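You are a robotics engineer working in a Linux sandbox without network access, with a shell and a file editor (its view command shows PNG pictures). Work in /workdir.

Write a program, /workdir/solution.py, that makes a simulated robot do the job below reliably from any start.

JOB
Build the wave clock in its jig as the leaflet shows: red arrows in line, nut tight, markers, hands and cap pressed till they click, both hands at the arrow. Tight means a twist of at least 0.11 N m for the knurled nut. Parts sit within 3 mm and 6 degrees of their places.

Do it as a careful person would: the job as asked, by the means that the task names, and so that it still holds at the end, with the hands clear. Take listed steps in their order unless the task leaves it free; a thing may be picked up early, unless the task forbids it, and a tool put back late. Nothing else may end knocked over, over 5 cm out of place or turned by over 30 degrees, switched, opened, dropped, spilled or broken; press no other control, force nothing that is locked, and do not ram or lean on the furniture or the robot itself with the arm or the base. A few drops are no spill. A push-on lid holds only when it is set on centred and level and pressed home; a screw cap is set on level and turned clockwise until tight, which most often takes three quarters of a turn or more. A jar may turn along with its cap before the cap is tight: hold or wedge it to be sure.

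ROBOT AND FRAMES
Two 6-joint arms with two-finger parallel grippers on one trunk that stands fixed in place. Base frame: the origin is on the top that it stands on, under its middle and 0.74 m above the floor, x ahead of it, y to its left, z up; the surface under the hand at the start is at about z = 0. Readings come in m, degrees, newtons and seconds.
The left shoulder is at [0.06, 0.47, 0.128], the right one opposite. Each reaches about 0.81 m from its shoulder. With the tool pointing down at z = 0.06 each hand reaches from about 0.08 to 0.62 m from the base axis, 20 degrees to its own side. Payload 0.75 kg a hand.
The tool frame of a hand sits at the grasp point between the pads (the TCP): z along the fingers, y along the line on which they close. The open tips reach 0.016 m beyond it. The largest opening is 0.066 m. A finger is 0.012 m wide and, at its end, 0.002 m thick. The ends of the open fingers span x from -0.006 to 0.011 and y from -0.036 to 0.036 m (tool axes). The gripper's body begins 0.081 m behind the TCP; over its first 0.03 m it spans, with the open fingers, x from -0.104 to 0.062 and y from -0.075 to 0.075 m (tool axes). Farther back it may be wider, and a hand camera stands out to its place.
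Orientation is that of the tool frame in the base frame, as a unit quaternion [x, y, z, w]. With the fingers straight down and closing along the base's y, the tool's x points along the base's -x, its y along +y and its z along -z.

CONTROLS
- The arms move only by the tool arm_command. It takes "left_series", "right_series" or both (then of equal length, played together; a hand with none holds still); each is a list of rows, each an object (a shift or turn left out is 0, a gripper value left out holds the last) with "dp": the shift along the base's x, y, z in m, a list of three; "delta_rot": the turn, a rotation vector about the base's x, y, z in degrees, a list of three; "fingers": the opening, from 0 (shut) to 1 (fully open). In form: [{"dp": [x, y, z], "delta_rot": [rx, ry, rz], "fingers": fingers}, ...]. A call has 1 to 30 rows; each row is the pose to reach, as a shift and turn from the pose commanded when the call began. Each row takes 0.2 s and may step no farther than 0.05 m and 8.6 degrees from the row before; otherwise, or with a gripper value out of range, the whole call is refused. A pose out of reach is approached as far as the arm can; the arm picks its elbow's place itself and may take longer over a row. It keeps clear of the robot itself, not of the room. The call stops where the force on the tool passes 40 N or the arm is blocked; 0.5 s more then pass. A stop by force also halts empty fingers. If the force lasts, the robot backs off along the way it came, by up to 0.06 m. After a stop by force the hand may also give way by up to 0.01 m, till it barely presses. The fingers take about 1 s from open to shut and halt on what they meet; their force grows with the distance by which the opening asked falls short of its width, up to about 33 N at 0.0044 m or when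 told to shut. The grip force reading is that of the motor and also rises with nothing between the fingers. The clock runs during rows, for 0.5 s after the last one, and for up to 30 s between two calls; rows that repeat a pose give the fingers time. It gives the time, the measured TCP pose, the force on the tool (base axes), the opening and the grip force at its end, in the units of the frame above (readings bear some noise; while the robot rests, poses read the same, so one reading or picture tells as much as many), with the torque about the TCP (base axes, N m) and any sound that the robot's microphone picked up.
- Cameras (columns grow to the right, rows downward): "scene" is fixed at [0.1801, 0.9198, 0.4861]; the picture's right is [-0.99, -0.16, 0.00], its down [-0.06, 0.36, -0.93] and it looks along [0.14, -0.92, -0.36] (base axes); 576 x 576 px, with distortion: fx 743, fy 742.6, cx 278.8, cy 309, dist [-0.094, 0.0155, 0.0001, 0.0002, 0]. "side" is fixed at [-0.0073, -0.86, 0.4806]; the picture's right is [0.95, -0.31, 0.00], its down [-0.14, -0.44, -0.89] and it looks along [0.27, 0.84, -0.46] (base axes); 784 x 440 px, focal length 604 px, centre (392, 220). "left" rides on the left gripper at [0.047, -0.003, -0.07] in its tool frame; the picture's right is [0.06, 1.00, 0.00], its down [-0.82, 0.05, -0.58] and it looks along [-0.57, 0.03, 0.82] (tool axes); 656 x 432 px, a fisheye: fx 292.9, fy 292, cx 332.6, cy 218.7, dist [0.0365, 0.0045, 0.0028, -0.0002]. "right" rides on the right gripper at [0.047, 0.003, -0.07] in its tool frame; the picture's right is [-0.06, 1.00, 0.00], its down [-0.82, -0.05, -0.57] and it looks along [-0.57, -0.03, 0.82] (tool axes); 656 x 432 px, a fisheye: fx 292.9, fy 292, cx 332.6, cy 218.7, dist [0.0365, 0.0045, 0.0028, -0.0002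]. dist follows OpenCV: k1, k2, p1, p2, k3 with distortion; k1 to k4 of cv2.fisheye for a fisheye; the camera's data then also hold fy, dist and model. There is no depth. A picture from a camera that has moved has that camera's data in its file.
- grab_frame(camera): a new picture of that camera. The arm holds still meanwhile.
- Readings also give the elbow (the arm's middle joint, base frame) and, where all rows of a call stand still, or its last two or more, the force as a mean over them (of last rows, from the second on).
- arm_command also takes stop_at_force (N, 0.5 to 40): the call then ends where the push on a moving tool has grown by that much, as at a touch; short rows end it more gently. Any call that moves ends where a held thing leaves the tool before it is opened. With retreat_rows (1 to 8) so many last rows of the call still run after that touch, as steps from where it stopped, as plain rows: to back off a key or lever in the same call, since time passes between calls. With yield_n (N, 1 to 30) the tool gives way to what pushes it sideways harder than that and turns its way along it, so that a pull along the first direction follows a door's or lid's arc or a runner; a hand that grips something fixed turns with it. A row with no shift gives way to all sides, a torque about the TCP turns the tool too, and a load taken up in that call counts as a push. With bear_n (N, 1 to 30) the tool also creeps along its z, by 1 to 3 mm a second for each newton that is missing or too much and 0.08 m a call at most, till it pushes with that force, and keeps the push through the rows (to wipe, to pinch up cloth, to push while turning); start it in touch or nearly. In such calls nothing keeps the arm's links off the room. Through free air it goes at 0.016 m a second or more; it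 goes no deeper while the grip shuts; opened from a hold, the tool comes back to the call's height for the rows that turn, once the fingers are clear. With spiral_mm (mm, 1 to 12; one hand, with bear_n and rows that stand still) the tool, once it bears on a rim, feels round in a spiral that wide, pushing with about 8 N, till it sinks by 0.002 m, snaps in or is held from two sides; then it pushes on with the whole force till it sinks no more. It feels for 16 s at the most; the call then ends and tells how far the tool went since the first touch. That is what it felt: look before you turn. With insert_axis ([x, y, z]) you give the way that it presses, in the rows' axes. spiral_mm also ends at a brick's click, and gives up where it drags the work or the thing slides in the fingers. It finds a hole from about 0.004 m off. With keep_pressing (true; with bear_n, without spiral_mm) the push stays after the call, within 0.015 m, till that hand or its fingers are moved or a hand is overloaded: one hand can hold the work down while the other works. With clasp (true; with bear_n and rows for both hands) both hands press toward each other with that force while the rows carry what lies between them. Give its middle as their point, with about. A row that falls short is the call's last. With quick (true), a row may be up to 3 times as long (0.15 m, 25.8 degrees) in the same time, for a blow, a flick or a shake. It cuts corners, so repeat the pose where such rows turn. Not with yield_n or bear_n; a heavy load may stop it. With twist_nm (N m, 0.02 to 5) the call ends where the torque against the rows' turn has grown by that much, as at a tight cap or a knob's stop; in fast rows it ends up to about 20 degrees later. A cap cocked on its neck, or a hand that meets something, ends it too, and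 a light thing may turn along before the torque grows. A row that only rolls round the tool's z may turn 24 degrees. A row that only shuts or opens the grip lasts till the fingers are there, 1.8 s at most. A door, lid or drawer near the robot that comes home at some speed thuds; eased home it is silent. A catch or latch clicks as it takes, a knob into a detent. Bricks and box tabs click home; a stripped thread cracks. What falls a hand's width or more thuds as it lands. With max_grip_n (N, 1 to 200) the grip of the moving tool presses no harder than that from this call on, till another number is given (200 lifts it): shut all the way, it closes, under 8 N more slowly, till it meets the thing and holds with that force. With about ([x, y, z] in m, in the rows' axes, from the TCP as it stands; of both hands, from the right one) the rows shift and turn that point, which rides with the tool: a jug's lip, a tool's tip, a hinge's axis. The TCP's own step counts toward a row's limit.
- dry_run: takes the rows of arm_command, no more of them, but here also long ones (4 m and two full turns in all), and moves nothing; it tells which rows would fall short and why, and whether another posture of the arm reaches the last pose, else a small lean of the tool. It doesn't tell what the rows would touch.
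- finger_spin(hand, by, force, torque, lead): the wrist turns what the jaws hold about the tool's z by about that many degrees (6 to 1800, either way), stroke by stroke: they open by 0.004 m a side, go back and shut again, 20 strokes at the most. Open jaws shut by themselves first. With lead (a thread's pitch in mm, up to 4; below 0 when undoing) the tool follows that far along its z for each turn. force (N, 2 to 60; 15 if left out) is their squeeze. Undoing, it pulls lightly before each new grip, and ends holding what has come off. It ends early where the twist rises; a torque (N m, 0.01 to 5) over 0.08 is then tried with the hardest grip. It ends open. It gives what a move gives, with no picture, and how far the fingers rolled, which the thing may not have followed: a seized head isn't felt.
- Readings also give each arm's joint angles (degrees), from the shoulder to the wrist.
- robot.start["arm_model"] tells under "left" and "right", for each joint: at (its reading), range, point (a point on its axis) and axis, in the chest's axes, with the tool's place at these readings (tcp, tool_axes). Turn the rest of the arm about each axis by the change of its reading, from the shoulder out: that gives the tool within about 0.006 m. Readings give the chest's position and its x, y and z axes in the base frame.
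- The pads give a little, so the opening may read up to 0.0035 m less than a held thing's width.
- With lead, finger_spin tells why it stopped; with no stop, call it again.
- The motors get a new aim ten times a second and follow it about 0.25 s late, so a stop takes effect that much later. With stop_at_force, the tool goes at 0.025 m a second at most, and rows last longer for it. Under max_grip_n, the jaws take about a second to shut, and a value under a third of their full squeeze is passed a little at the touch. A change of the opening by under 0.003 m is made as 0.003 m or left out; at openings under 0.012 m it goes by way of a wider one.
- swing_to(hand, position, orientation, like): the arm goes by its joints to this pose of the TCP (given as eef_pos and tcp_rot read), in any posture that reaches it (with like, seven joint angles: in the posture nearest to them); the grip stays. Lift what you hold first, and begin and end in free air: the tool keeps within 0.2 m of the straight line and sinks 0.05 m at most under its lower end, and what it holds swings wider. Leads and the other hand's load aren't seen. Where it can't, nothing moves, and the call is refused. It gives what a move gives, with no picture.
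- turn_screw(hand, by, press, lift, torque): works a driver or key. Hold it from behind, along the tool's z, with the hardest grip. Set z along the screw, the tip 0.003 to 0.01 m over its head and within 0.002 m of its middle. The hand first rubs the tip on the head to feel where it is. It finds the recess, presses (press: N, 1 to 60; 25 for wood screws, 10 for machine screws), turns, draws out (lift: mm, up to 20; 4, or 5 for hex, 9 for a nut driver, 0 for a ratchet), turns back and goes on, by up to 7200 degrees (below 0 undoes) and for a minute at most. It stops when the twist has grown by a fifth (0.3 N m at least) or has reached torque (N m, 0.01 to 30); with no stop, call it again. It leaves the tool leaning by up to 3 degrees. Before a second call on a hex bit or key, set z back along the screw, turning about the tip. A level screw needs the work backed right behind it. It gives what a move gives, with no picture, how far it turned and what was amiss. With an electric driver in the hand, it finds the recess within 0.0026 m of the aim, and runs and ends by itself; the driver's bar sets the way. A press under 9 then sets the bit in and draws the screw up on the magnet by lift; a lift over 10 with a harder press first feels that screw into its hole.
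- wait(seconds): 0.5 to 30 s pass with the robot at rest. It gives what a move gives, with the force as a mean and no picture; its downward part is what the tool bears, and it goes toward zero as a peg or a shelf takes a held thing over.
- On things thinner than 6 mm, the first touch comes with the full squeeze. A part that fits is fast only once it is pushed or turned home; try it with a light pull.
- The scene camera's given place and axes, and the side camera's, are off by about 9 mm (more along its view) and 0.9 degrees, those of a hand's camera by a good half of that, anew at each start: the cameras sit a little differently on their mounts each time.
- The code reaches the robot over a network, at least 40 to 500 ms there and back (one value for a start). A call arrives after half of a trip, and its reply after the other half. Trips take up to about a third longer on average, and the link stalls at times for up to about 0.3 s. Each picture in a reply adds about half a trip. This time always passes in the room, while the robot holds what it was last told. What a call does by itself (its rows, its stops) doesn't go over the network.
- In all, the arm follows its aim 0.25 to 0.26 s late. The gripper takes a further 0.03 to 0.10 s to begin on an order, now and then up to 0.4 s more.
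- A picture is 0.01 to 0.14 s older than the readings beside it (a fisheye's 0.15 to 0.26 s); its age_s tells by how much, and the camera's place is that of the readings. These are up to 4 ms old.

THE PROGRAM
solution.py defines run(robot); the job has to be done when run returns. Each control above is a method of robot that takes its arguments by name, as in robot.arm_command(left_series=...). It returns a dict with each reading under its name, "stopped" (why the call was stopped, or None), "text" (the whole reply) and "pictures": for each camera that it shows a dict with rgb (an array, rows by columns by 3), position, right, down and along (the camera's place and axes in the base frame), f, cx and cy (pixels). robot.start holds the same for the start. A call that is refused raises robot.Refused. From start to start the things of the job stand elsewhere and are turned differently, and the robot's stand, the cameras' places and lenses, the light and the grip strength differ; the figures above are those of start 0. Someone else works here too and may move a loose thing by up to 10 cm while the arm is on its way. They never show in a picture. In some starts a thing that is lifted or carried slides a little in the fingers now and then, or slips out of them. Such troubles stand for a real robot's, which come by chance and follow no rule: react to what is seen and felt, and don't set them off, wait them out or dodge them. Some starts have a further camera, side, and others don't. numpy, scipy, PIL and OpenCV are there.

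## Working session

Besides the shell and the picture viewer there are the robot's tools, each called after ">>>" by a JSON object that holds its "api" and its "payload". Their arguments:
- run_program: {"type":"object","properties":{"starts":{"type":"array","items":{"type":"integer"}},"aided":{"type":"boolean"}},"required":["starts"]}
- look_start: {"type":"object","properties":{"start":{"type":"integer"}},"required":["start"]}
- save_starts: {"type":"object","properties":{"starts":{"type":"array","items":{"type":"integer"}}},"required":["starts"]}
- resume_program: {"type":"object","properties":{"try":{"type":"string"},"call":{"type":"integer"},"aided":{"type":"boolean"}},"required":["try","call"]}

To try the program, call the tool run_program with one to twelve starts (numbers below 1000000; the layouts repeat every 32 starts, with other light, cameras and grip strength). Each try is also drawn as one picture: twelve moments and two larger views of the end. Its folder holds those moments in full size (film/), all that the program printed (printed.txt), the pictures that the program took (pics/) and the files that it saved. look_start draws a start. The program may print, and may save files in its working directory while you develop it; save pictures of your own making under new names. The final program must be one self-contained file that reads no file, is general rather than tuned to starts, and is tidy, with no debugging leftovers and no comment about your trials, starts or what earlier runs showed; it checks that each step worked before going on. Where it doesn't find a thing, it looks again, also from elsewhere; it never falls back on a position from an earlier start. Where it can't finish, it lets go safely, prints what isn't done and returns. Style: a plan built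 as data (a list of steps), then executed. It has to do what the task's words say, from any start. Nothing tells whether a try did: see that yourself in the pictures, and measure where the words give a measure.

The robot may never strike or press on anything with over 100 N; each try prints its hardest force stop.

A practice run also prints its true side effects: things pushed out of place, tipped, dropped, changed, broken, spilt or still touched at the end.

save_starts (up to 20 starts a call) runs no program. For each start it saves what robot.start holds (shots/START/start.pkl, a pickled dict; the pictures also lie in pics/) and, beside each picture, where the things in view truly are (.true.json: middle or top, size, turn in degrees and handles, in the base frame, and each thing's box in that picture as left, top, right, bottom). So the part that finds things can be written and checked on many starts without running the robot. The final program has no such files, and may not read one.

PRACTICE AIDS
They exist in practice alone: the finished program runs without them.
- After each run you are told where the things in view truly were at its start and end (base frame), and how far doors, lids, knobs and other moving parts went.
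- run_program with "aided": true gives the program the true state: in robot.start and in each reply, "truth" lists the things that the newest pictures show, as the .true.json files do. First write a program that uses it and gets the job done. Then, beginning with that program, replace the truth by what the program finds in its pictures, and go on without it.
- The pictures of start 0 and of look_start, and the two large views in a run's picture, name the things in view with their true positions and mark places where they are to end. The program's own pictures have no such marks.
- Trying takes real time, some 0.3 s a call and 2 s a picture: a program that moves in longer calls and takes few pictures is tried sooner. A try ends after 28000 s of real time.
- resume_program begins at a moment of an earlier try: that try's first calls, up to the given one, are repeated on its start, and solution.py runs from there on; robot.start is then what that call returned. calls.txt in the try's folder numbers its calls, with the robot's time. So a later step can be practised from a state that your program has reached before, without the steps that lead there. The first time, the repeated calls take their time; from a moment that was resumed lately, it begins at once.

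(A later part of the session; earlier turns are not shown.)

```bash
cd /workdir/src; cat e_arm.py f_parts.py g_room.py
```

```text
# ---------------------------------------------------------------- moving an arm

FULL_OPENING, TIP, PAD_MIDDLE = 0.066, 0.0156, 0.0033
# So many rows at rest let an arm come to a standstill before a picture.
STILL = 4
PINCH = np.array([PAD_MIDDLE, 0, TIP])
STIFFNESS = np.array([43, 265, 227, 78, 74, 10.4])
JOINT_RANGE = np.array([[-170, 170], [-95, 68], [20, 172], [-165, 165], [-100, 121], [-168, 168]])


class Setback(Exception):
    """A step did not work out; it may be tried again."""


def in_range(q):
    return q is not None and bool(np.all((q > JOINT_RANGE[:, 0]) & (q < JOINT_RANGE[:, 1]))) and abs(q[4]) > 10


def joint_lag(side, q):
    """How far the joints trail their command: by weight, and by friction in either direction."""
    tool, points, axes = forward(side, q)
    weights = ((1, 0.35 * points[1] + 0.65 * points[2], 7.8), (2, (points[2] + points[3]) / 2, 7.8), (5, tool([0, 0, -0.12]), 7.4))
    load = sum((np.cross(at - points, -Z * weight) * axes).sum(1) * (np.arange(6) <= last) for last, at, weight in weights)
    return -load * [0, 0.146, 0.146, 0.8, 0.3, 0], np.array([0.1, 0.3, 0.19, 0.15, 0.22, 0.2]) + np.abs(load) * [0, 0.053, 0.05, 0.1, 0, 0]


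def eased(count):
    """Fractions of a way that takes about count steps, slow at both ends."""
    speeds = np.ones(1) if count <= 1 else np.r_[0.45, np.ones(int(np.ceil(count - 1))), 0.5, 0.2]
    return np.cumsum(speeds) / speeds.sum()


class Arm:
    """One arm. Its poses are true ones: the calibration and the joints' lag are allowed for."""

    def __init__(self, robot, side, cal, clicks):
        self.robot, self.side, self.cal, self.clicks, self.load, self.other = robot, side, cal, clicks, None, None
        self.read(robot.start)
        self.command = forward(side, self.q)[0].shifted(Z * 0.0053).turned(Y * -0.87)
        self.doubt = 1.0

    def read(self, reply):
        self.reply = reply
        self.width, self.force = reply[self.side + '_grip_width'], np.array(reply[self.side + '_contact_force'])
        told = Pose(reply[self.side + '_eef_pos'], Rotation.from_quat(reply[self.side + '_tcp_rot']).as_matrix())
        q = np.delete(np.array(reply[self.side + '_joint angles'], float), 2)
        tool, points, axes = forward(self.side, q)
        J = np.vstack([np.eye(6) / 0.04, np.radians(np.cross(axes, tool.p - points)).T / 0.00008, axes.T / 0.04])
        self.q = q + np.linalg.lstsq(J, np.r_[np.zeros(6), (told.p - tool.p) / 0.00008, turn_of(told.R @ tool.R.T) / 0.04], rcond=None)[0]

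    @property
    def pose(self):
        return self.cal.tool(self.side, self.q)

    def joints(self, pose):
        return self.cal.joints(self.side, pose, self.q[4] > 0)

    def reaches(self, pose):
        return in_range(self.joints(pose))

    def way(self, start, goal, step=0.036):
        """Poses along the straight line; the wrist turns as its joints allow. None if some are out of reach."""
        first, last = self.joints(start), self.joints(goal)
        if first is None or not in_range(last):
            return None
        swing = np.abs(last - first)[3:].max()
        poses = [start.towards(goal, part) for part in eased(max(norm(goal.p - start.p) / step, norm(turn_of(goal.R @ start.R.T)) / 6.5))]
        if swing > 60 or not all(map(self.reaches, poses[2:])):
            parts = eased(max(norm(goal.p - start.p) / step, swing / 6.5))
            poses = [Pose(start.p + part * (goal.p - start.p), self.cal.tool(self.side, first + part * (last - first)).R) for part in parts]
        return poses if all(map(self.reaches, poses[2:])) else None

    def within_limits(self, commands):
        """The commands, with more put in wherever a step would be too long for one row."""
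        pieces = (int(max(norm(b.p - a.p) / 0.049, norm(turn_of(b.R @ a.R.T)) / 8.4)) + 1 for a, b in zip([self.command] + commands, commands))
        return [a.towards(b, (k + 1) / count) for a, b, count in zip([self.command] + commands, commands, pieces) for k in range(count)]

    def send(self, commands, opening=None, **options):
        rows = [{'dp': (c.p - self.command.p).tolist(), 'delta_rot': turn_of(c.R @ self.command.R.T).tolist()} for c in self.within_limits(commands)]
        if opening is not None:
            rows = [dict(row, fingers=float(np.clip(opening / FULL_OPENING, 0, 1))) for row in rows]
        try:
            reply = self.robot.arm_command(**{self.side + '_series': rows}, **options)
        except self.robot.Refused as refusal:
            raise Setback(f'a move of the {self.side} arm was refused: {refusal}') from refusal
        self.command = commands[-1]
        self.note(reply, 'bear_n' in options)

    def note(self, reply, adrift=False):
        """Takes in a reply. After a call that steered itself, the commanded pose is guessed and then learnt anew."""
        self.read(reply)
        self.other.read(reply)
        self.listen(reply)
        self.cut_short = bool(reply['stopped']) or 'out of reach' in reply['text']
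        if adrift or self.cut_short:
            self.command, self.doubt = forward(self.side, self.q + joint_lag(self.side, self.q)[0])[0], 1.0

    def listen(self, reply):
        """Notes each snap of a part going home as 1, and each pop of one coming out as -1."""
        self.clicks += [1 if sound == 'snap' else -1 for line in re.findall('heard:.*', reply['text']) for sound in re.findall('snap|pop', line)]

    def commands_for(self, poses):
        """The commands that take the tool through these poses, and the one that then holds it still."""
        commands, before, way = [], self.q, np.zeros(6)
        for pose in poses:
            q = self.joints(pose)
            if q is None:
                raise Setback(f'the {self.side} arm cannot reach {pose.p.round(3)}')
            moving = np.abs(q - before) > [0.025, 0.04, 0.04, 0.08, 0.08, 0.15]
            way, before = np.where(moving, np.sign(q - before), way), np.where(moving, q, before)
            sag, friction = joint_lag(self.side, q)
            commands.append(forward(self.side, q + sag + way * friction)[0])
        return commands, forward(self.side, q + sag + 0.3 * way * friction)[0]

    def follow(self, poses, opening=None, rest=1, free=True, **options):
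        """Moves through the poses. A move through free air also corrects the idea of the commanded pose."""
        commands, holding = self.commands_for(poses)
        commands = self.within_limits(commands + commands[-1:] * 2 + [holding] * rest)
        for k in range(0, len(commands), 30):
            self.send(commands[k:k + 30], opening, **options)
            if self.cut_short:
                return False
        if free:
            miss = forward(self.side, self.q)[0], forward(self.side, self.joints(poses[-1]))[0]
            self.command = self.command.shifted(self.doubt * (miss[0].p - miss[1].p)).turned(self.doubt * turn_of(miss[0].R @ miss[1].R.T))
            self.doubt = max(0.25, self.doubt * 0.6)
        return True

    def go(self, *goals, step=0.036, **options):
        ways = [self.way(a, b, step) for a, b in zip((self.pose,) + goals, goals)]
        if None in ways:
            raise Setback(f'the {self.side} arm has no way to {goals[-1].p.round(3)}')
        if not self.follow(sum(ways, []), **options):
            raise Setback(f'the {self.side} arm was stopped: {self.reply["stopped"] or "out of reach"}')

    def settle(self, goal, within=0.0006, height=0.0012, tries=6):
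        """Corrects until the tool is within a level distance, and a height, of the goal."""
        for _ in range(tries):
            miss = self.pose.p - goal.p
            if norm(miss[:2]) < within and abs(miss[2]) < height:
                return
            self.go(goal)

    def lower(self, goal, most):
        """Goes slowly down to the goal, and makes up for stopping short by aiming up to most below it."""
        self.go(goal, step=0.003, free=False)
        short = self.pose.p[2] - goal.p[2]
        if short > 0.001:
            self.go(goal.shifted(-Z * min(short, most)), step=0.003, free=False)

    def yielding(self, pose, force, at):
        """The pose to aim at so that the tool, kept at this pose by what it touches at the point at, exerts the force."""
        q = self.joints(pose)
        if q is None:
            raise Setback(f'the {self.side} arm cannot reach {pose.p.round(3)}')
        tool, points, axes = forward(self.side, q)
        return self.cal.tool(self.side, q + np.degrees((np.cross(tool(at) - points, force) * axes).sum(1) / STIFFNESS))

    def push(self, goal, forces, at):
        """Leans down on what the tool touches with one force after the other, such that it does not slide off the goal."""
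        aims = [self.joints(self.yielding(goal, -Z * force, at)) for force in forces]
        self.send([forward(self.side, q + joint_lag(self.side, q)[0])[0] for q in aims])

    @property
    def twist(self):
        """The torque against a clockwise turn of the downward hand."""
        return self.reply[self.side + '_ft_torque'][2]

    def fingers(self, opening, rows=3, **options):
        self.send([self.command] * rows, opening, **options)

    def look(self):
        reply = self.robot.grab_frame(camera=self.side)
        self.listen(reply)
        return Picture(self.side, reply['pictures'][self.side], self.q, self.width, self.cal)

    def view_of(self, target, distance, pitch=0.0, roll=0.0, yaw=0.0, off=18.0):
        """The tool pose from which the camera sees a target at a distance, off degrees from the fingers' direction."""
        R = attitude(bearing(target - SHOULDER[self.side]) + yaw, pitch, roll)
        return Pose(target - distance * R @ turn(-Y * off) @ Z - R @ MOUNT[self.side].p, R)


# ---------------------------------------------------------------- the parts' shapes

def prism(corners, low, high):
    return np.array([[x, y, z] for z in (low, high) for x, y in corners], float) * MM


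def drum(diameter, low, high):
    return prism(heading(np.arange(0, 360, 12.0))[:, :2] * diameter / 2, low, high)


@dataclass(eq=False)
class Kind:
    """A sort of part. Its frame has the origin in the middle of the face it rests on when fitted, and z up its axis.

    Its shape is a list of convex solids, of which those from the number in_front on show against the earlier ones.
    """
    name: str
    tone: str
    width: float
    height: float
    solids: list
    peg: float = 0.0
    in_front: int = 0

    def middle(self, pose):
        return pose([0, 0, self.height / 2])

    def resting(self, place, R):
        """The pose, with these axes, in which it rests on a surface with its middle over the place."""
        offset = R @ [0, 0, self.height / 2]
        return Pose([*(place - offset)[:2], place[2] - (np.vstack(self.solids) @ R[2]).min()], R)


def round_part(name, tone, width, height, *more, peg=0.0, bevel=0.0):
    body = np.vstack([drum(width, bevel, height - bevel), drum(width - 2 * bevel, 0, height)]) if bevel else drum(width, 0, height)
    return Kind(name, tone, width * MM, height * MM, [body, *more], peg * MM)


def blade(length, widest, half_width):
    return prism([(0, -2.8), (widest, -half_width), (length, 0), (widest, half_width), (0, 2.8)], 0.5, 1.5)


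BODY = np.vstack([corner + 2.5 * heading(90 * k - np.arange(0, 91, 30.0))[:, :2] for k, corner in enumerate(rectangle(51, 51))])
SHAFT = Kind('shaft', 'gold', 0.008, 0.0545, [drum(8, 16, 32), drum(5, 32, 41.5), drum(3, 41.5, 49.5), drum(1.6, 49.5, 54.5)])
MOVEMENT = Kind('clock movement', 'black', 0.056, 0.016, [np.vstack([prism(BODY, 2, 14), prism(0.96 * BODY, 0.3, 15.7)]), prism([(28, -10), (50, -10), (50, 10), (28, 10)], 1, 2), *SHAFT.solids], in_front=2)
RUBBER = round_part('rubber washer', 'black', 24, 3)
BRASS = round_part('brass washer', 'gold', 20, 2)
NUT = round_part('knurled nut', 'steel', 19.5, 6)
LARGE = round_part('large marker', 'gold', 17.5, 10, np.vstack([drum(7.4, -5, 0), drum(5.4, -6, 0)]), peg=6, bevel=0.5)
SMALL = round_part('small marker', 'black', 13.2, 10, np.vstack([drum(5.8, -5, 0), drum(4, -6, 0)]), peg=6, bevel=0.6)
HOUR = round_part('hour hand', 'black', 13.9, 8, blade(56.5, 36.5, 6.7))
MINUTE = round_part('minute hand', 'black', 13.9, 8, blade(85, 55, 4.6))
CAP = Kind('red cap', 'red', 0.012, 0.008, [np.vstack([drum(12, 0, 8), drum(9, 0, 9.5), drum(3, 0, 11)])])
KIT = {MOVEMENT: 1, MINUTE: 1, HOUR: 1, RUBBER: 1, BRASS: 1, NUT: 1, CAP: 1, LARGE: 4, SMALL: 8}
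HANDS = (HOUR, MINUTE)
POINTED = (MOVEMENT, *HANDS)
PUSH_FITS = (LARGE, SMALL, HOUR, MINUTE, CAP)


def silhouette(kind, pose, camera, spacing=2.0):
    """Points (in the part's frame) along the outline of its convex solids, their pixels, outward normals and solids."""
    hulls, found = [], []
    for number, solid in enumerate(kind.solids):
        pixels = camera.project(pose(solid))
        order = cv2.convexHull(pixels.astype(np.float32), returnPoints=False)[:, 0]
        ring = np.r_[order, order[0]]
        sides = np.diff(pixels[ring], axis=0)
        normals = unit(sides[:, ::-1] * [1, -1])
        normals *= np.sign((normals * (pixels[order] - pixels.mean(0))).sum())
        hulls.append((normals, (normals * pixels[order]).sum(1)))
        way = np.r_[0, np.cumsum(norm(sides))]
        at = (np.arange(int(np.clip(way[-1] / spacing, 8, 160))) + 0.5)
        at *= way[-1] / len(at)
        points = np.column_stack([np.interp(at, way, solid[ring, k]) for k in range(3)])
        found.append((points, normals[np.searchsorted(way, at) - 1], np.full(len(at), number)))
    points, normals, owner = map(np.concatenate, zip(*found))
    pixels, keep = camera.project(pose(points)), np.ones(len(points), bool)
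    for number, (outward, limit) in enumerate(hulls):
        keep &= (owner == number) | ((owner >= kind.in_front) & (number < kind.in_front)) | (((pixels + 1.5 * normals) @ outward.T - limit).max(1) > 0.5)
    return points[keep], pixels[keep], normals[keep], owner[keep]


@dataclass
class Fit:
    """A part's pose as pictures show it, with the share and the number of its visible outline's points that agree."""
    pose: Pose
    support: float
    count: int


def part_edges(kind, pose, picture, camera, reach):
    points, pixels, normals, owner = silhouette(kind, pose, camera)
    shown = sample(picture.layer('clear'), pixels + 2 * normals) > 0.99
    points, pixels, normals, owner = points[shown], pixels[shown], normals[shown], owner[shown]
    dark = (kind.tone == 'black') & ((kind is not MOVEMENT) | (owner == 0))
    offset, good = np.zeros(len(points)), np.zeros(len(points), bool)
    if dark.any():
        offset[dark], rise = strongest_rise(picture.layer('shade' if reach > 2.5 else 'light'), pixels[dark], normals[dark], reach)
        good[dark] = rise > (0.012 if reach > 2.5 else 0.003)
    if not dark.all():
        offset[~dark], rise = strongest_rise(picture.layer('tint'), pixels[~dark], normals[~dark], reach)
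        good[~dark] = rise > 0.008
    return Edges(points[good], (pixels + normals * offset[:, None])[good], normals[good], len(points), max(0.5, reach / 3))


def fit_pose(edges_of, start, sigma, views, reach):
    """Fits a thing's edges to (picture, camera) views. sigma: how far (mm, degrees) it may be from the start pose."""
    x, sigma = np.zeros(6), np.asarray(sigma, float)
    for narrowing in (1, 0.7, 0.45, 0.25, 0, 0):
        pose = start.turned(x[3:]).shifted(x[:3] * MM)
        found = [(camera, edges_of(pose, picture, camera, np.clip(narrowing * reach * camera.focal[0] / norm(camera.p - pose.p), 1.8, 25))) for picture, camera in views]
        for _ in range(3):
            pose, A, b, agree = start.turned(x[3:]).shifted(x[:3] * MM), np.diag(sigma ** -2.0), -x / sigma ** 2, 0
            for camera, edges in found:
                world = pose(edges.points)
                slope = camera.slope(world, edges.normals)
                J = np.c_[slope * MM, np.radians(np.cross(world - pose.p, slope))]
                miss = ((camera.project(world) - edges.pixels) * edges.normals).sum(1)
                weight = 0.3 / (edges.scatter ** 2 + miss ** 2)
                A, b, agree = A + J.T @ (J * weight[:, None]), b - J.T @ (weight * miss), agree + (np.abs(miss) < 0.9).sum()
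            x = x + np.linalg.solve(A, b)
    sought = sum(edges.sought for _, edges in found)
    return Fit(start.turned(x[3:]).shifted(x[:3] * MM), agree / max(sought, 1), int(agree))


def fit_part(kind, start, sigma, views, reach=0.004):
    return fit_pose(partial(part_edges, kind), start, sigma, views, reach)


def best_fit(kind, starts, sigma, views, reach=0.004):
    return max((fit_part(kind, start, sigma, views, reach) for start in starts), key=lambda fit: fit.count * fit.support)


def fit_shape(shape, start, sigma, views, reach=0.004):
    return fit_pose(partial(shape_edges, shape), start, sigma, views, reach)


# ---------------------------------------------------------------- keeping clear

class Solid:
    """A box or a drum, given by the pose of its foot's middle and its size."""

    def __init__(self, foot, length, breadth, height):
        self.foot, self.round = foot, breadth is None
        self.half = np.array([length, breadth or length, height]) / 2

    def distance(self, points):
        v = np.abs((points - self.foot.p) @ self.foot.R - Z * self.half)
        if self.round:
            v = np.c_[np.hypot(v[:, 0], v[:, 1]), 0 * v[:, 0], v[:, 2]]
        v = v - self.half
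        return norm(np.maximum(v, 0)) + np.minimum(v.max(1), 0)


def pillar(foot, diameter, height):
    return Solid(Pose(foot), diameter, None, height)


def lattice(low, high, spacing):
    """Points on the edges and faces of a box given in millimetres."""
    ticks = [np.linspace(a, b, int(np.ceil((b - a) / spacing)) + 1) for a, b in zip(low, high)]
    points = np.stack(np.meshgrid(*ticks), -1).reshape(-1, 3)
    return points[((points == low) | (points == high)).any(1)]


# Cross-sections of a finger in millimetres: z, then its x range and its y range from the pad's plane.
FINGER_SECTIONS = np.array([[-78, -28, 38, 7, 30], [-58, -28, 38, 7, 30], [-38, -21, 26, 4, 25], [-10.4, -10.8, 13.8, 0, 13.2], [15.6, -1.4, 8.6, 0, 2]])
FINGER_SKIN = np.vstack([lattice([x0, y0, z], [x1, y1, z], 4 + (16 - z) / 5) for z in (15.6, 12, 8, 3, -3, -10, -18, -27, -38, -50, -64)
                         for x0, x1, y0, y1 in [[np.interp(z, FINGER_SECTIONS[:, 0], column) for column in FINGER_SECTIONS.T[1:]]]])
HAND_SKIN = MM * np.vstack([lattice([-20, -75, -105], [30, 75, -78], 18), lattice([-115, -22, -145], [-20, 22, -93], 24), lattice([30, -18, -98], [62, 18, -72], 18)])
TRUNK_FOOT = pillar([0, 0, 0], 0.106, 0.045)
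TRUNK = [pillar([0, 0, 0.045], 0.09, 0.025), Solid(Pose([0, 0, 0], turn(-Y * 8)), 0.075, None, 0.9)]
PEDESTALS = [pillar(SHOULDER[side] * [1, 1, 0], diameter, height) for side in SIDES for diameter, height in ((0.21, 0.03), (0.16, 0.16))]


def hand_points(opening):
    return np.vstack([finger_points(FINGER_SKIN, opening, 1), finger_points(FINGER_SKIN, opening, -1), HAND_SKIN])


def limb_balls(cal, side, q):
    """Centres and radii of balls that cover an arm from above its shoulder to its hand."""
    tool, points, _ = forward(side, q + cal.zeros(side), cal.base(side))
    stretches = ((points[1], points[2], np.linspace(0.6, 1, 4)), (points[2], points[3], np.linspace(0.1, 1, 9)), (points[3], tool.p, np.linspace(0.15, 0.4, 3)))
    centres = np.vstack([a + np.outer(parts, b - a) for a, b, parts in stretches])
    return centres, np.full(len(centres), 0.042)


def gap(solids, points, radii=0.0):
    """The least distance from points, or balls, to the solids."""
    middle = points.mean(0)
    reach, least = norm(points - middle).max() + np.max(radii), 1.0
    for distance, solid in sorted(((solid.distance(middle[None])[0], solid) for solid in solids), key=lambda pair: pair[0]):
        if distance - reach < least:
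            least = min(least, (solid.distance(points) - radii).min())
    return least
```

```bash
cd /workdir/src; cat h_bench.py; 
```

```text
# ---------------------------------------------------------------- the workplace

TABLE = Solid(Pose([0.3, 0, -0.1]), 3, 3, 0.1)
STAND_SIZE = 0.15
REST = {side: Pose([0.27, SHOULDER[side][1] * 0.95, 0.22], DOWN) for side in SIDES}
CRUISING_HEIGHTS = (0.065, 0.085, 0.105, 0.13, 0.18)
# Ways of looking at a place: the tool's pitch, roll and yaw.
VIEWS = [(-22, 0, 0), (10, 70, -20), (5, -70, 20), (25, 0, 35), (-10, 100, 40), (20, -20, -40), (-10, -100, -30), (-35, 0, 30), (35, 0, 0), (0, 150, 0), (-40, 0, -30)]
WIDE_VIEWS = [(-8, 0, 0), (0, 80, 0), (0, -80, 0)] + VIEWS
CLOSE_VIEWS = [(-12, 0, -15), (20, 0, 30), (22, 0, -35)] + VIEWS
SHAPES = {'dial': dial_shape, 'jig': jig_shape, **{name: partial(board_shape, name) for name in BOARDS}}
# Where each landmark is looked for: by which arm, and within which ranges of x and y.
HAUNTS = {'dial': ('left', (0.03, 0.52), (0.12, 0.52)), 'jig': ('left', (0.12, 0.48), (-0.11, 0.22)),
          'tray': ('right', (0.25, 0.6), (-0.42, -0.02)), 'rack': ('right', (0.08, 0.44), (-0.38, -0.02))}


@dataclass(eq=False)
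class Part:
    """A part on the bench or in the clock."""
    kind: Kind
    pose: Pose
    fitted: bool = False

    @property
    def middle(self):
        return self.kind.middle(self.pose)

    def solids(self):
        """Its body, then what stands out from it."""
        if self.kind is MOVEMENT:
            return [Solid(self.pose, 0.056, 0.056, 0.016), Solid(self.pose, 0.008, None, 0.032), Solid(self.pose, 0.005, None, 0.0415),
                    Solid(self.pose, 0.003, None, 0.0545), Solid(self.pose @ level([0.039, 0, 0]), 0.022, 0.018, 0.002)]
        solids = [Solid(self.pose, self.kind.width, None, self.kind.height)]
        if self.kind in HANDS:
            length, breadth = self.kind.solids[1].max(0)[:2]
            solids += [Solid(self.pose @ level([length / 2 + 0.008, 0, 0]), length - 0.016, 2 * breadth, 0.0015), Solid(self.pose @ level([0.008, 0, 0]), 0.016, 0.008, 0.0015)]
        return solids


class Bench:
    """What is known of the workplace, and how the arms get about in it."""

    def __init__(self, robot):
        self.cal, self.clicks = Calibration(), []
        self.arms = {side: Arm(robot, side, self.cal, self.clicks) for side in SIDES}
        self.left, self.right = self.arms.values()
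        self.left.other, self.right.other = self.right, self.left
        self.places, self.parts, self.stand = {'table': Pose()}, [], None

    def tall_solids(self):
        foot, length = (self.places['leaflet'], LEAFLET_LENGTH + 0.04) if 'leaflet' in self.places else (level([0.48, 0.04, 0]), 0.66)
        return TRUNK + PEDESTALS + [Solid(foot @ Pose(X * 0.005, turn(Y * 30)), 0.02, length, 0.31)]

    def surfaces(self, without=()):
        """The flat-topped things on which a part can lie."""
        solids = [Solid(self.places[name], *size) for name, size in BOARDS.items() if name in self.places]
        if 'tray' in self.places:
            solids += [Solid(self.places['tray'] @ level(foot), length, breadth, BAR_TOP) for foot, length, breadth in BARS]
        if 'jig' in self.places:
            jig = self.places['jig']
            solids += [Solid(jig, 2 * JIG_RADIUS, None, JIG_FLOOR), Solid(jig @ level([0.12, 0, 0]), 0.06, 2 * TAB_HALF, JIG_FLOOR),
                       Solid(jig @ level([0.008, 0, 0]), 0.096, 0.08, POCKET_FLOOR)]
        if 'dial' in self.places and 'dial' not in without:
            solids.append(pillar(self.places['dial'].p * [1, 1, 0], 2 * DIAL_RADIUS, self.places['dial'].p[2]))
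        return solids + [self.stand] * bool(self.stand)

    def solids(self, without=()):
        """All the low things that a hand could run into, the table included."""
        solids = [TABLE, TRUNK_FOOT] + self.surfaces(without) + [solid for part in self.parts if part not in without for solid in part.solids()]
        if 'jig' in self.places:
            jig = self.places['jig']
            solids += [Solid(jig, 2 * POCKET_OUTER, 2 * POCKET_OUTER, POCKET_TOP)] + [pillar(jig(post), 0.012, POST_TOP) for post in POSTS]
        return solids

    def headroom(self, arm, pose):
        """How far an arm with its tool at this pose stays from the tall things and from itself; negative if it cannot get there."""
        q = arm.joints(pose)
        if not in_range(q):
            return -1.0
        hand, tall = pose(hand_points(0.04)[::3]), self.tall_solids()
        centres, radii = limb_balls(self.cal, arm.side, q)
        upper_arm = np.vstack([SHOULDER[arm.side] + np.outer([0, 0.5], centres[0] - SHOULDER[arm.side]), centres[:3]])
        return min(gap(tall, hand), gap(tall + [TABLE], centres[3:], radii[3:]), norm(hand[:, None] - upper_arm).min() - 0.045)

    def route(self, arm, start, goal):
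        """Waypoints up, across as low as is safe, and down to the goal; None if there are none."""
        shoulder, solids = SHOULDER[arm.side], self.solids()
        least = min(0.015, self.headroom(arm, goal) - 0.003, max(self.headroom(arm, start), 0) - 0.003)
        skin = np.vstack([hand_points(arm.width)[::2], hand_points(FULL_OPENING)[::2] if arm.load is None else arm.load.points()])
        for detour, height in itertools.product((None, 0.34, 0.26), CRUISING_HEIGHTS):
            across = [pose.shifted(Z * max(0, height - pose.p[2])) for pose in (start, goal)]
            first, last = map(arm.joints, across)
            if first is None or last is None:
                continue
            if detour:
                middle = self.cal.tool(arm.side, (first + last) / 2)
                outward = heading(np.clip(bearing(middle.p - shoulder) * SENSE[arm.side], -70, 65) * SENSE[arm.side])
                across.insert(1, Pose(shoulder * [1, 1, 0] + detour * outward + Z * max(pose.p[2] for pose in across), middle.R))
            ways = [arm.way(a, b, 0.025) for a, b in zip(across, across[1:])]
            if None in ways or not in_range(last) or not arm.reaches(goal):
                continue
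            poses = sum(ways, across[:1])
            if all(gap(solids, pose(skin)) > 0.019 for pose in poses) and all(self.headroom(arm, pose) > least for pose in poses[2::2]):
                stops = across + [goal]
                return [b for a, b in zip([start] + stops, stops) if norm(b.p - a.p) > 0.002 or norm(turn_of(b.R @ a.R.T)) > 1] or [goal]
        return None

    def travel(self, arm, goal, alone=True, **options):
        """Takes an arm to the goal by a clear route, after sending the other arm out of the way."""
        other = arm.other
        if alone and abs(other.pose.p[1] - goal.p[1]) < 0.45 and norm(other.pose.p - REST[other.side].p) > 0.03:
            self.travel(other, REST[other.side], alone=False)
        stops = self.route(arm, arm.pose, goal)
        if stops is None:
            raise Setback(f'the {arm.side} arm has no clear way to {goal.p.round(3)}')
        arm.go(*stops, **options)

    def viewpoints(self, arm, target, distance, views=VIEWS):
        """Tool poses, clear of everything and short of full stretch, from which an arm's camera sees the target."""
        for farther, (pitch, roll, yaw) in itertools.product((1, 1.35), views):
            pose = arm.view_of(target, distance * farther, pitch, roll, yaw)
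            clear = self.headroom(arm, pose) > 0.025 and gap(self.solids(), pose(hand_points(FULL_OPENING))) > 0.02
            if clear and arm.joints(pose)[2] > 32 and self.route(arm, arm.pose, pose):
                yield pose

    def looks(self, arm, target, distance, count, views=VIEWS, apart=0):
        """Pictures of the target from one viewpoint after the other, their lines of sight at least apart degrees from each other."""
        sights = []
        for pose in self.viewpoints(arm, target, distance, views):
            sight = pose(MOUNT[arm.side].p) - target
            if all(angle_between(sight, other) >= apart for other in sights):
                sights.append(sight)
                self.travel(arm, pose, opening=FULL_OPENING if arm.load is None else None, rest=STILL)
                yield arm.look()
            if len(sights) == count:
                return

    def view(self, picture):
        return picture, self.cal.camera(picture)

    def learn_fingers(self):
        """Places each camera against its hand's fingers."""
        for arm in self.arms.values():
            self.travel(arm, REST[arm.side].turned(Y * 15).shifted(X * 0.05), alone=False, opening=FULL_OPENING)
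            for opening in (0.018, FULL_OPENING):
                arm.fingers(opening, 5)
                self.cal.absorb(arm.look(), ['fingers'])

    def find_landmark(self, name):
        """Looks about until a landmark's edges are found; gives its pose and the picture."""
        def allowed(cells):
            x, y = cells[..., 0], cells[..., 1]
            taken = [norm(cells - pose.p) < 0.09 for other, pose in self.places.items() if other in HAUNTS and other != name]
            return (x > xs[0]) & (x < xs[1]) & (y > ys[0]) & (y < ys[1]) & ~np.any(taken, axis=0)

        side, xs, ys = HAUNTS[name]
        for picture in self.looks(self.arms[side], np.array([min(np.mean(xs), 0.36), np.mean(ys), 0.02]), 0.35, 6, WIDE_VIEWS):
            pose, score = spot_landmark(self.cal, [picture], name, allowed)
            if score < 0.45:
                continue
            if name not in BOARDS:
                plain = partial(dial_shape, hours=(), centre=False) if name == 'dial' else partial(jig_shape, turned=False)
                pose = fit_shape(plain, pose, (20, 20, 0.01, 0.01, 0.01, 0.01), [self.view(picture)], 0.02).pose
                yaw = spot_arrow(self.cal, [picture], pose.p + Z * JIG_FLOOR * (name == 'jig'), 0.07 if name == 'dial' else 0.13)
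                if yaw is None:
                    continue
                pose = level(pose.p, yaw)
            fit = fit_shape(SHAPES[name], pose, (15, 15, 8, 2, 2, 5), [self.view(picture)], 0.015 if name in BOARDS else 0.008)
            if fit.support > 0.4 and fit.count > 35:
                return level([*fit.pose.p[:2], pose.p[2]], fit.pose.yaw), picture
        raise Setback(f'the {name} was not found')

    def absorb(self, pictures, names=None, reach=None):
        for picture in pictures:
            self.cal.absorb(picture, names or list(self.cal.homes), reach)
            self.places.update({name: self.cal.landmark(name) for name in self.cal.homes})

    def add_landmark(self, name):
        if name in self.cal.homes:
            return
        pose, picture = self.find_landmark(name)
        self.cal.add_landmark(name, SHAPES[name], pose)
        self.absorb([picture], [name], 14)

    def tour(self, arm, target, count, names=None):
        """Calibrates an arm on pictures of the landmarks from several sides."""
        self.absorb(self.looks(arm, target, 0.2, count), names)

    def scenes(self):
        return [picture for picture in self.cal.pictures if 'fingers' not in picture.sightings]

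    def find_leaflet(self):
        """The leaflet's foot is the first pale edge beyond the jig."""
        pose, score = spot_landmark(self.cal, self.scenes(), 'leaflet', lambda cells: cells[..., 0] > self.places['jig'].p[0] + JIG_RADIUS)
        if score > 0.5:
            self.places['leaflet'] = pose

    def calibrate_left(self):
        """Finds the dial and the jig, and calibrates the left arm on them."""
        self.add_landmark('dial')
        self.tour(self.left, self.places['dial'].p, 5)
        self.add_landmark('jig')
        self.find_leaflet()
        self.tour(self.left, self.places['jig'].p + Z * 0.02, 6)
        self.find_leaflet()

    def calibrate_right(self):
        """Finds the tray and the rack, and calibrates the right arm on them and on the jig."""
        self.add_landmark('tray')
        self.add_landmark('rack')
        self.tour(self.right, (self.places['rack'].p + self.places['tray'].p) / 2, 5, list(BOARDS))
        self.tour(self.right, self.places['rack'].p, 2)
        self.tour(self.right, self.places['jig'].p + Z * 0.02, 5)
        self.absorb(self.scenes())
        self.find_leaflet()
        self.stand = pillar(self.places['dial'].p * [1, 1, 0], STAND_SIZE, STAND_HEIGHT)
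```

```bash
cd /workdir/src; cat i_stock.py
```

```text
# ---------------------------------------------------------------- finding the parts

CELL = 0.002
GONE, PLAUSIBLE, SURE = 0.33, 0.5, 0.66
BENCH_AREA = ((-0.05, 0.7), (-0.6, 0.56))
TRAY_SLOTS = {RUBBER: (-0.09, -0.025, 0), BRASS: (-0.03, -0.025, 0), NUT: (0.03, -0.025, 0), MINUTE: (-0.1, 0.025, 0), HOUR: (0.025, 0.025, 0)}
# Places that the survey looks at, and by which arm; those of the second round only if something is still missing.
SURVEY = [[('right', 0.1, -0.03), ('right', 0.06, -0.2), ('right', 0.2, -0.36), ('right', 0.38, -0.38), ('right', 0.56, -0.3), ('right', 0.4, -0.08), ('left', 0.14, 0.08)],
          [('left', 0.3, 0.05), ('left', 0.44, 0.2), ('left', 0.3, 0.36), ('left', 0.08, 0.2), ('right', 0.25, -0.15), ('right', 0.44, -0.2), ('right', 0.4, -0.5)]]


def likeness(kind, pose, views):
    """How much more of a part's colour the views show inside its outline than around it."""
    scores = []
    for picture, camera in views:
        hulls = [cv2.convexHull(camera.project(pose(solid)).astype(np.float32))[:, 0] for solid in kind.solids[:1 if kind is MOVEMENT else None]]
        corner = np.vstack(hulls).min(0).round() - 10
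        width, height = np.minimum(np.vstack(hulls).max(0) - corner + 10, 700).astype(int)
        inside = np.zeros((height, width), np.uint8)
        for hull in hulls:
            cv2.fillConvexPoly(inside, ((hull - corner) * 16).round().astype(np.int32), 1, cv2.LINE_8, 4)
        away = cv2.distanceTransform(1 - inside, cv2.DIST_L2, 3)
        pixels = np.dstack(np.meshgrid(np.arange(width), np.arange(height))) + corner
        tone, clear = sample(picture.layer(kind.tone), pixels), sample(picture.layer('clear'), pixels) > 0.99
        inner, ring = clear & (inside > 0), clear & (away > 1.2) & (away < 5)
        if inner.sum() > 20 and ring.sum() > 20:
            scores.append(tone[inner].mean() - tone[ring].mean())
    return float(np.mean(scores)) if scores else 0.0


def bore_evidence(pose, views):
    """How far the views bear out which way up the cap is: a dark dot marks its bore, and its dome has none."""
    scores, around = [], heading(np.arange(0, 360, 30.0))
    for picture, camera in views:
        facing = unit(pose.p - camera.p) @ pose.R[:, 2]
        end = pose @ level(Z * CAP.height * (facing < 0))
        light = sample(picture.layer('light'), camera.project(end(around * np.array([0.3, 1, 1.7, 4])[:, None, None] * MM)))
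        scores.append(facing * (0.7 - min(1, light[:3].min() / max(np.median(light[3]), 1e-3))))
    return 0.3 * float(np.mean(scores)) - 0.05


def footprint(kind, yaw):
    """A filter that answers to a part's shape, seen from above, in a map of its colour."""
    solids = kind.solids[:2 if kind in HANDS else 1]
    reach = int(max(norm(solid[:, :2]).max() for solid in solids) / CELL) + 6
    inside = np.zeros((2 * reach + 1,) * 2, np.uint8)
    for solid in solids:
        cv2.fillConvexPoly(inside, cv2.convexHull(((level([0, 0, 0], yaw)(solid)[:, 1::-1] / CELL + reach) * 16).astype(np.int32)), 1, cv2.LINE_8, 4)
    away = cv2.distanceTransform(1 - inside, cv2.DIST_L2, 3)
    ring = (away > 1.5) & (away < 4)
    return (inside / inside.sum() - ring / ring.sum()).astype(np.float32)


def attitudes_at_rest(kind, yaw):
    """The ways in which a part can lie."""
    if kind is MOVEMENT:
        return [turn(Z * (yaw + k)) for k in (0, 90, 180, 270)]
    if kind in POINTED:
        return [turn(Z * yaw), turn(Z * yaw) @ turn(X * 180) @ turn(Y * -np.degrees(0.0065 / kind.solids[1][:, 0].max()))]
    tilts, sided = {LARGE: (44, 90), SMALL: (53, 90), CAP: (90, 140), NUT: (90,)}.get(kind, ()), kind in PUSH_FITS
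    return [np.eye(3)] + [turn(X * 180)] * sided + [turn(Z * k) @ turn(Y * tilt) for tilt in tilts for k in range(0, 360 if sided else 180, 45)]


def overlap(a, b):
    return min(solid.distance(second.middle[None])[0] - second.kind.width / 4 for first, second in ((a, b), (b, a)) for solid in first.solids()) < 0


class Stock(Bench):
    """The bench with its loose parts."""

    def loose(self, kind=None):
        return [part for part in self.parts if not part.fitted and kind in (None, part.kind)]

    def missing(self, kind):
        return KIT[kind] - sum(part.kind is kind for part in self.parts) - sum(bool(arm.load) and arm.load.part.kind is kind for arm in self.arms.values())

    def floor(self, points, margin=0.0):
        """The height of the surface, parts aside, under each point or within a margin of it."""
        flat = np.reshape(points, (-1, 3)) * [1, 1, 0] + Z * 0.003
        return np.max([(top.distance(flat) < margin) * 2 * top.half[2] for top in self.surfaces()], axis=0).reshape(np.shape(points)[:-1])

    def on_board(self, name, point):
        return bool(Solid(self.places[name], *BOARDS[name]).distance(point[None] * [1, 1, 0] + Z * 0.003)[0] < 0)

    def best_views(self, pictures, point, count=3):
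        """The nearest views of a point that differ in direction."""
        chosen = []
        for picture, camera in sorted(map(self.view, pictures), key=lambda view: norm(view[1].p - point)):
            around = camera.project(point + 0.008 * heading(np.arange(0, 360, 90.0)))
            sight = unit(camera.p - point)
            if sample(picture.layer('clear'), around).min() > 0.99 and sight[2] > 0.45 and all(angle_between(sight, c.p - point) > 10 for _, c in chosen):
                chosen.append((picture, camera))
            if len(chosen) == count:
                break
        return chosen

    def examine(self, kind, place, yaw, pictures, known=None):
        """How well, from 0 to 1, a part of this kind explains the pictures of a place, and in what pose; no pose if they do not show the place."""
        def tried(start, favour):
            fit = fit_part(kind, start, (4, 4, 0.15, 0.3, 0.3, 15 if kind in POINTED or 10 < start.tilt < 170 else 0.01), views, 0.005)
            favour += bore_evidence(fit.pose, views) if kind is CAP else 0.03 * (start.tilt < 10)
            return (fit.support + likeness(kind, fit.pose, views)) / 2 + favour, fit.pose

        place = np.array([*place[:2], self.floor(place, 0.003)])
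        views = self.best_views(pictures, place + Z * 0.008)
        if not views:
            return 0.0, None
        holes = list(self.places['rack'](RACK_HOLES)) + [self.places['dial'](dial_hole(hour)) for hour in HOURS if 'dial' in self.places]
        starts = [kind.resting(place, R) for R in attitudes_at_rest(kind, yaw)]
        results = [tried(Pose(hole), 0.1) for hole in holes if kind.peg and norm((hole - place)[:2]) < 0.006]
        if known and min(abs(start.tilt - known.tilt) for start in starts) < 5:
            results.append(tried(known, 0))
        if kind is CAP:
            results += [tried(start, 0) for start in starts]
        elif max((score for score, _ in results), default=0) < 0.8:
            results += [tried(start, 0) for start in starts[:2] + sorted(starts[2:], key=lambda start: -likeness(kind, start, views))[:5]]
        return max(results, key=lambda result: result[0])

    def tone_maps(self, pictures, cells):
        """For each colour, the share of the pictures that show it just above each cell."""
        cells = cells + Z * (self.floor(cells) + 0.006)[..., None]
        count = np.zeros(cells.shape[:2], np.float32)
        totals = {tone: count.copy() for tone in {'bench'} | {kind.tone for kind in KIT}}
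        for picture, camera in map(self.view, pictures):
            pixels, sight = camera.project(cells), camera.p - cells
            weight = sample(picture.layer('clear'), pixels) * (sight[..., 2] > 0.55 * norm(sight)) * (norm(sight) < 0.45)
            count += weight
            for tone, total in totals.items():
                total += weight * sample(picture.layer(tone), pixels)
        return {tone: total / np.maximum(count, 1) for tone, total in totals.items()}

    def open_ground(self, cells, bench):
        """Which cells are on the table, but neither under the robot, the leaflet or a known part, nor on a red arrow."""
        flat, floor, table = cells.reshape(-1, 3), self.floor(cells).ravel(), np.zeros(bench.shape, np.uint8)
        ground = np.argwhere((bench > 0.5) | (floor.reshape(bench.shape) > 0))[:, ::-1].astype(np.int32)
        if len(ground):
            cv2.fillConvexPoly(table, cv2.convexHull(ground), 1)
        arrows = [pillar(self.places[name](X * radius) * [1, 1, 0], 0.01, 1) for name, radius in (('jig', 0.13), ('dial', 0.07)) if name in self.places]
        free = np.min([solid.distance(flat) for solid in [TRUNK_FOOT] + PEDESTALS + arrows], axis=0) > 0.008
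        if 'leaflet' in self.places:
            x, y, _ = self.places['leaflet'].inverse()(flat).T
            free &= (x < -0.005) | (np.abs(y) > LEAFLET_LENGTH / 2 + 0.02)
        for solid in (solid for part in self.parts for solid in part.solids()):
            near = norm(flat[:, :2] - solid.foot.p[:2]) < 2 * norm(solid.half) + 0.01
            free[near] &= np.min([solid.distance(flat[near] + Z * (floor[near, None] + z)) for z in (0.002, 0.009)], axis=0) > 0.003
        return free.reshape(bench.shape) & ndimage.binary_erosion(table, iterations=8)

    def candidates(self, kind, cells, tones, allowed):
        """Places, each with a yaw, at which a part of this kind may be: its slot in the tray, then where its colour and shape show best."""
        if kind in TRAY_SLOTS:
            slot = self.places['tray'] @ level(TRAY_SLOTS[kind])
            if np.any(allowed & (norm(cells - slot.p) < CELL)):
                yield slot.p, slot.yaw
        yaws = range(0, 90, 10) if kind is MOVEMENT else range(0, 360, 6) if kind in POINTED else [0]
        answers = np.array([cv2.filter2D(tones, -1, footprint(kind, yaw), borderType=cv2.BORDER_REPLICATE) for yaw in yaws])
        peaks = answers.max(0) * allowed
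        while peaks.max() > 0.22:
            at = np.unravel_index(peaks.argmax(), peaks.shape)
            peaks *= norm(cells - cells[at]) > 0.9 * kind.width
            yield cells[at], yaws[answers[:, at[0], at[1]].argmax()]

    def enter(self, part):
        if self.missing(part.kind) and not any(overlap(part, other) for other in self.parts):
            self.parts.append(part)

    def take_stock(self, pictures, centre=(0.3, 0.0), radius=0.7):
        """Brings the list of loose parts within a radius of a centre up to date with the pictures."""
        for part in self.loose():
            if norm(part.middle[:2] - centre[:2]) < radius:
                score, pose = self.examine(part.kind, part.middle, part.pose.yaw, pictures, part.pose)
                part.pose = pose or part.pose
                if pose and score < GONE:
                    self.parts.remove(part)
        xs, ys = (np.arange(max(c - radius - 0.03, low), min(c + radius + 0.03, high), CELL) for c, (low, high) in zip(centre, BENCH_AREA))
        cells = np.stack(np.meshgrid(xs, ys, [0], indexing='ij'), -1)[:, :, 0]
        maps, doubtful = self.tone_maps(pictures, cells), []
        for kind in filter(self.missing, KIT):
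            allowed = self.open_ground(cells, maps['bench']) & (norm(cells[..., :2] - centre[:2]) < radius)
            for place, yaw in itertools.islice(self.candidates(kind, cells, maps[kind.tone], allowed), self.missing(kind) + 7):
                score, pose = self.examine(kind, place, yaw, pictures)
                if score > SURE:
                    self.enter(Part(kind, pose))
                elif score > PLAUSIBLE:
                    doubtful.append((score, Part(kind, pose)))
                if not self.missing(kind):
                    break
        for _, part in sorted(doubtful, key=lambda pair: -pair[0]):
            self.enter(part)

    def survey(self, kinds, pictures=()):
        """Looks over the bench until all parts of these kinds are known."""
        for places in SURVEY:
            pictures = [*pictures, *(picture for side, x, y in places for picture in self.looks(self.arms[side], np.array([x, y, 0]), 0.28, 2, WIDE_VIEWS))]
            self.take_stock(pictures)
            if not any(map(self.missing, kinds)):
                return
```

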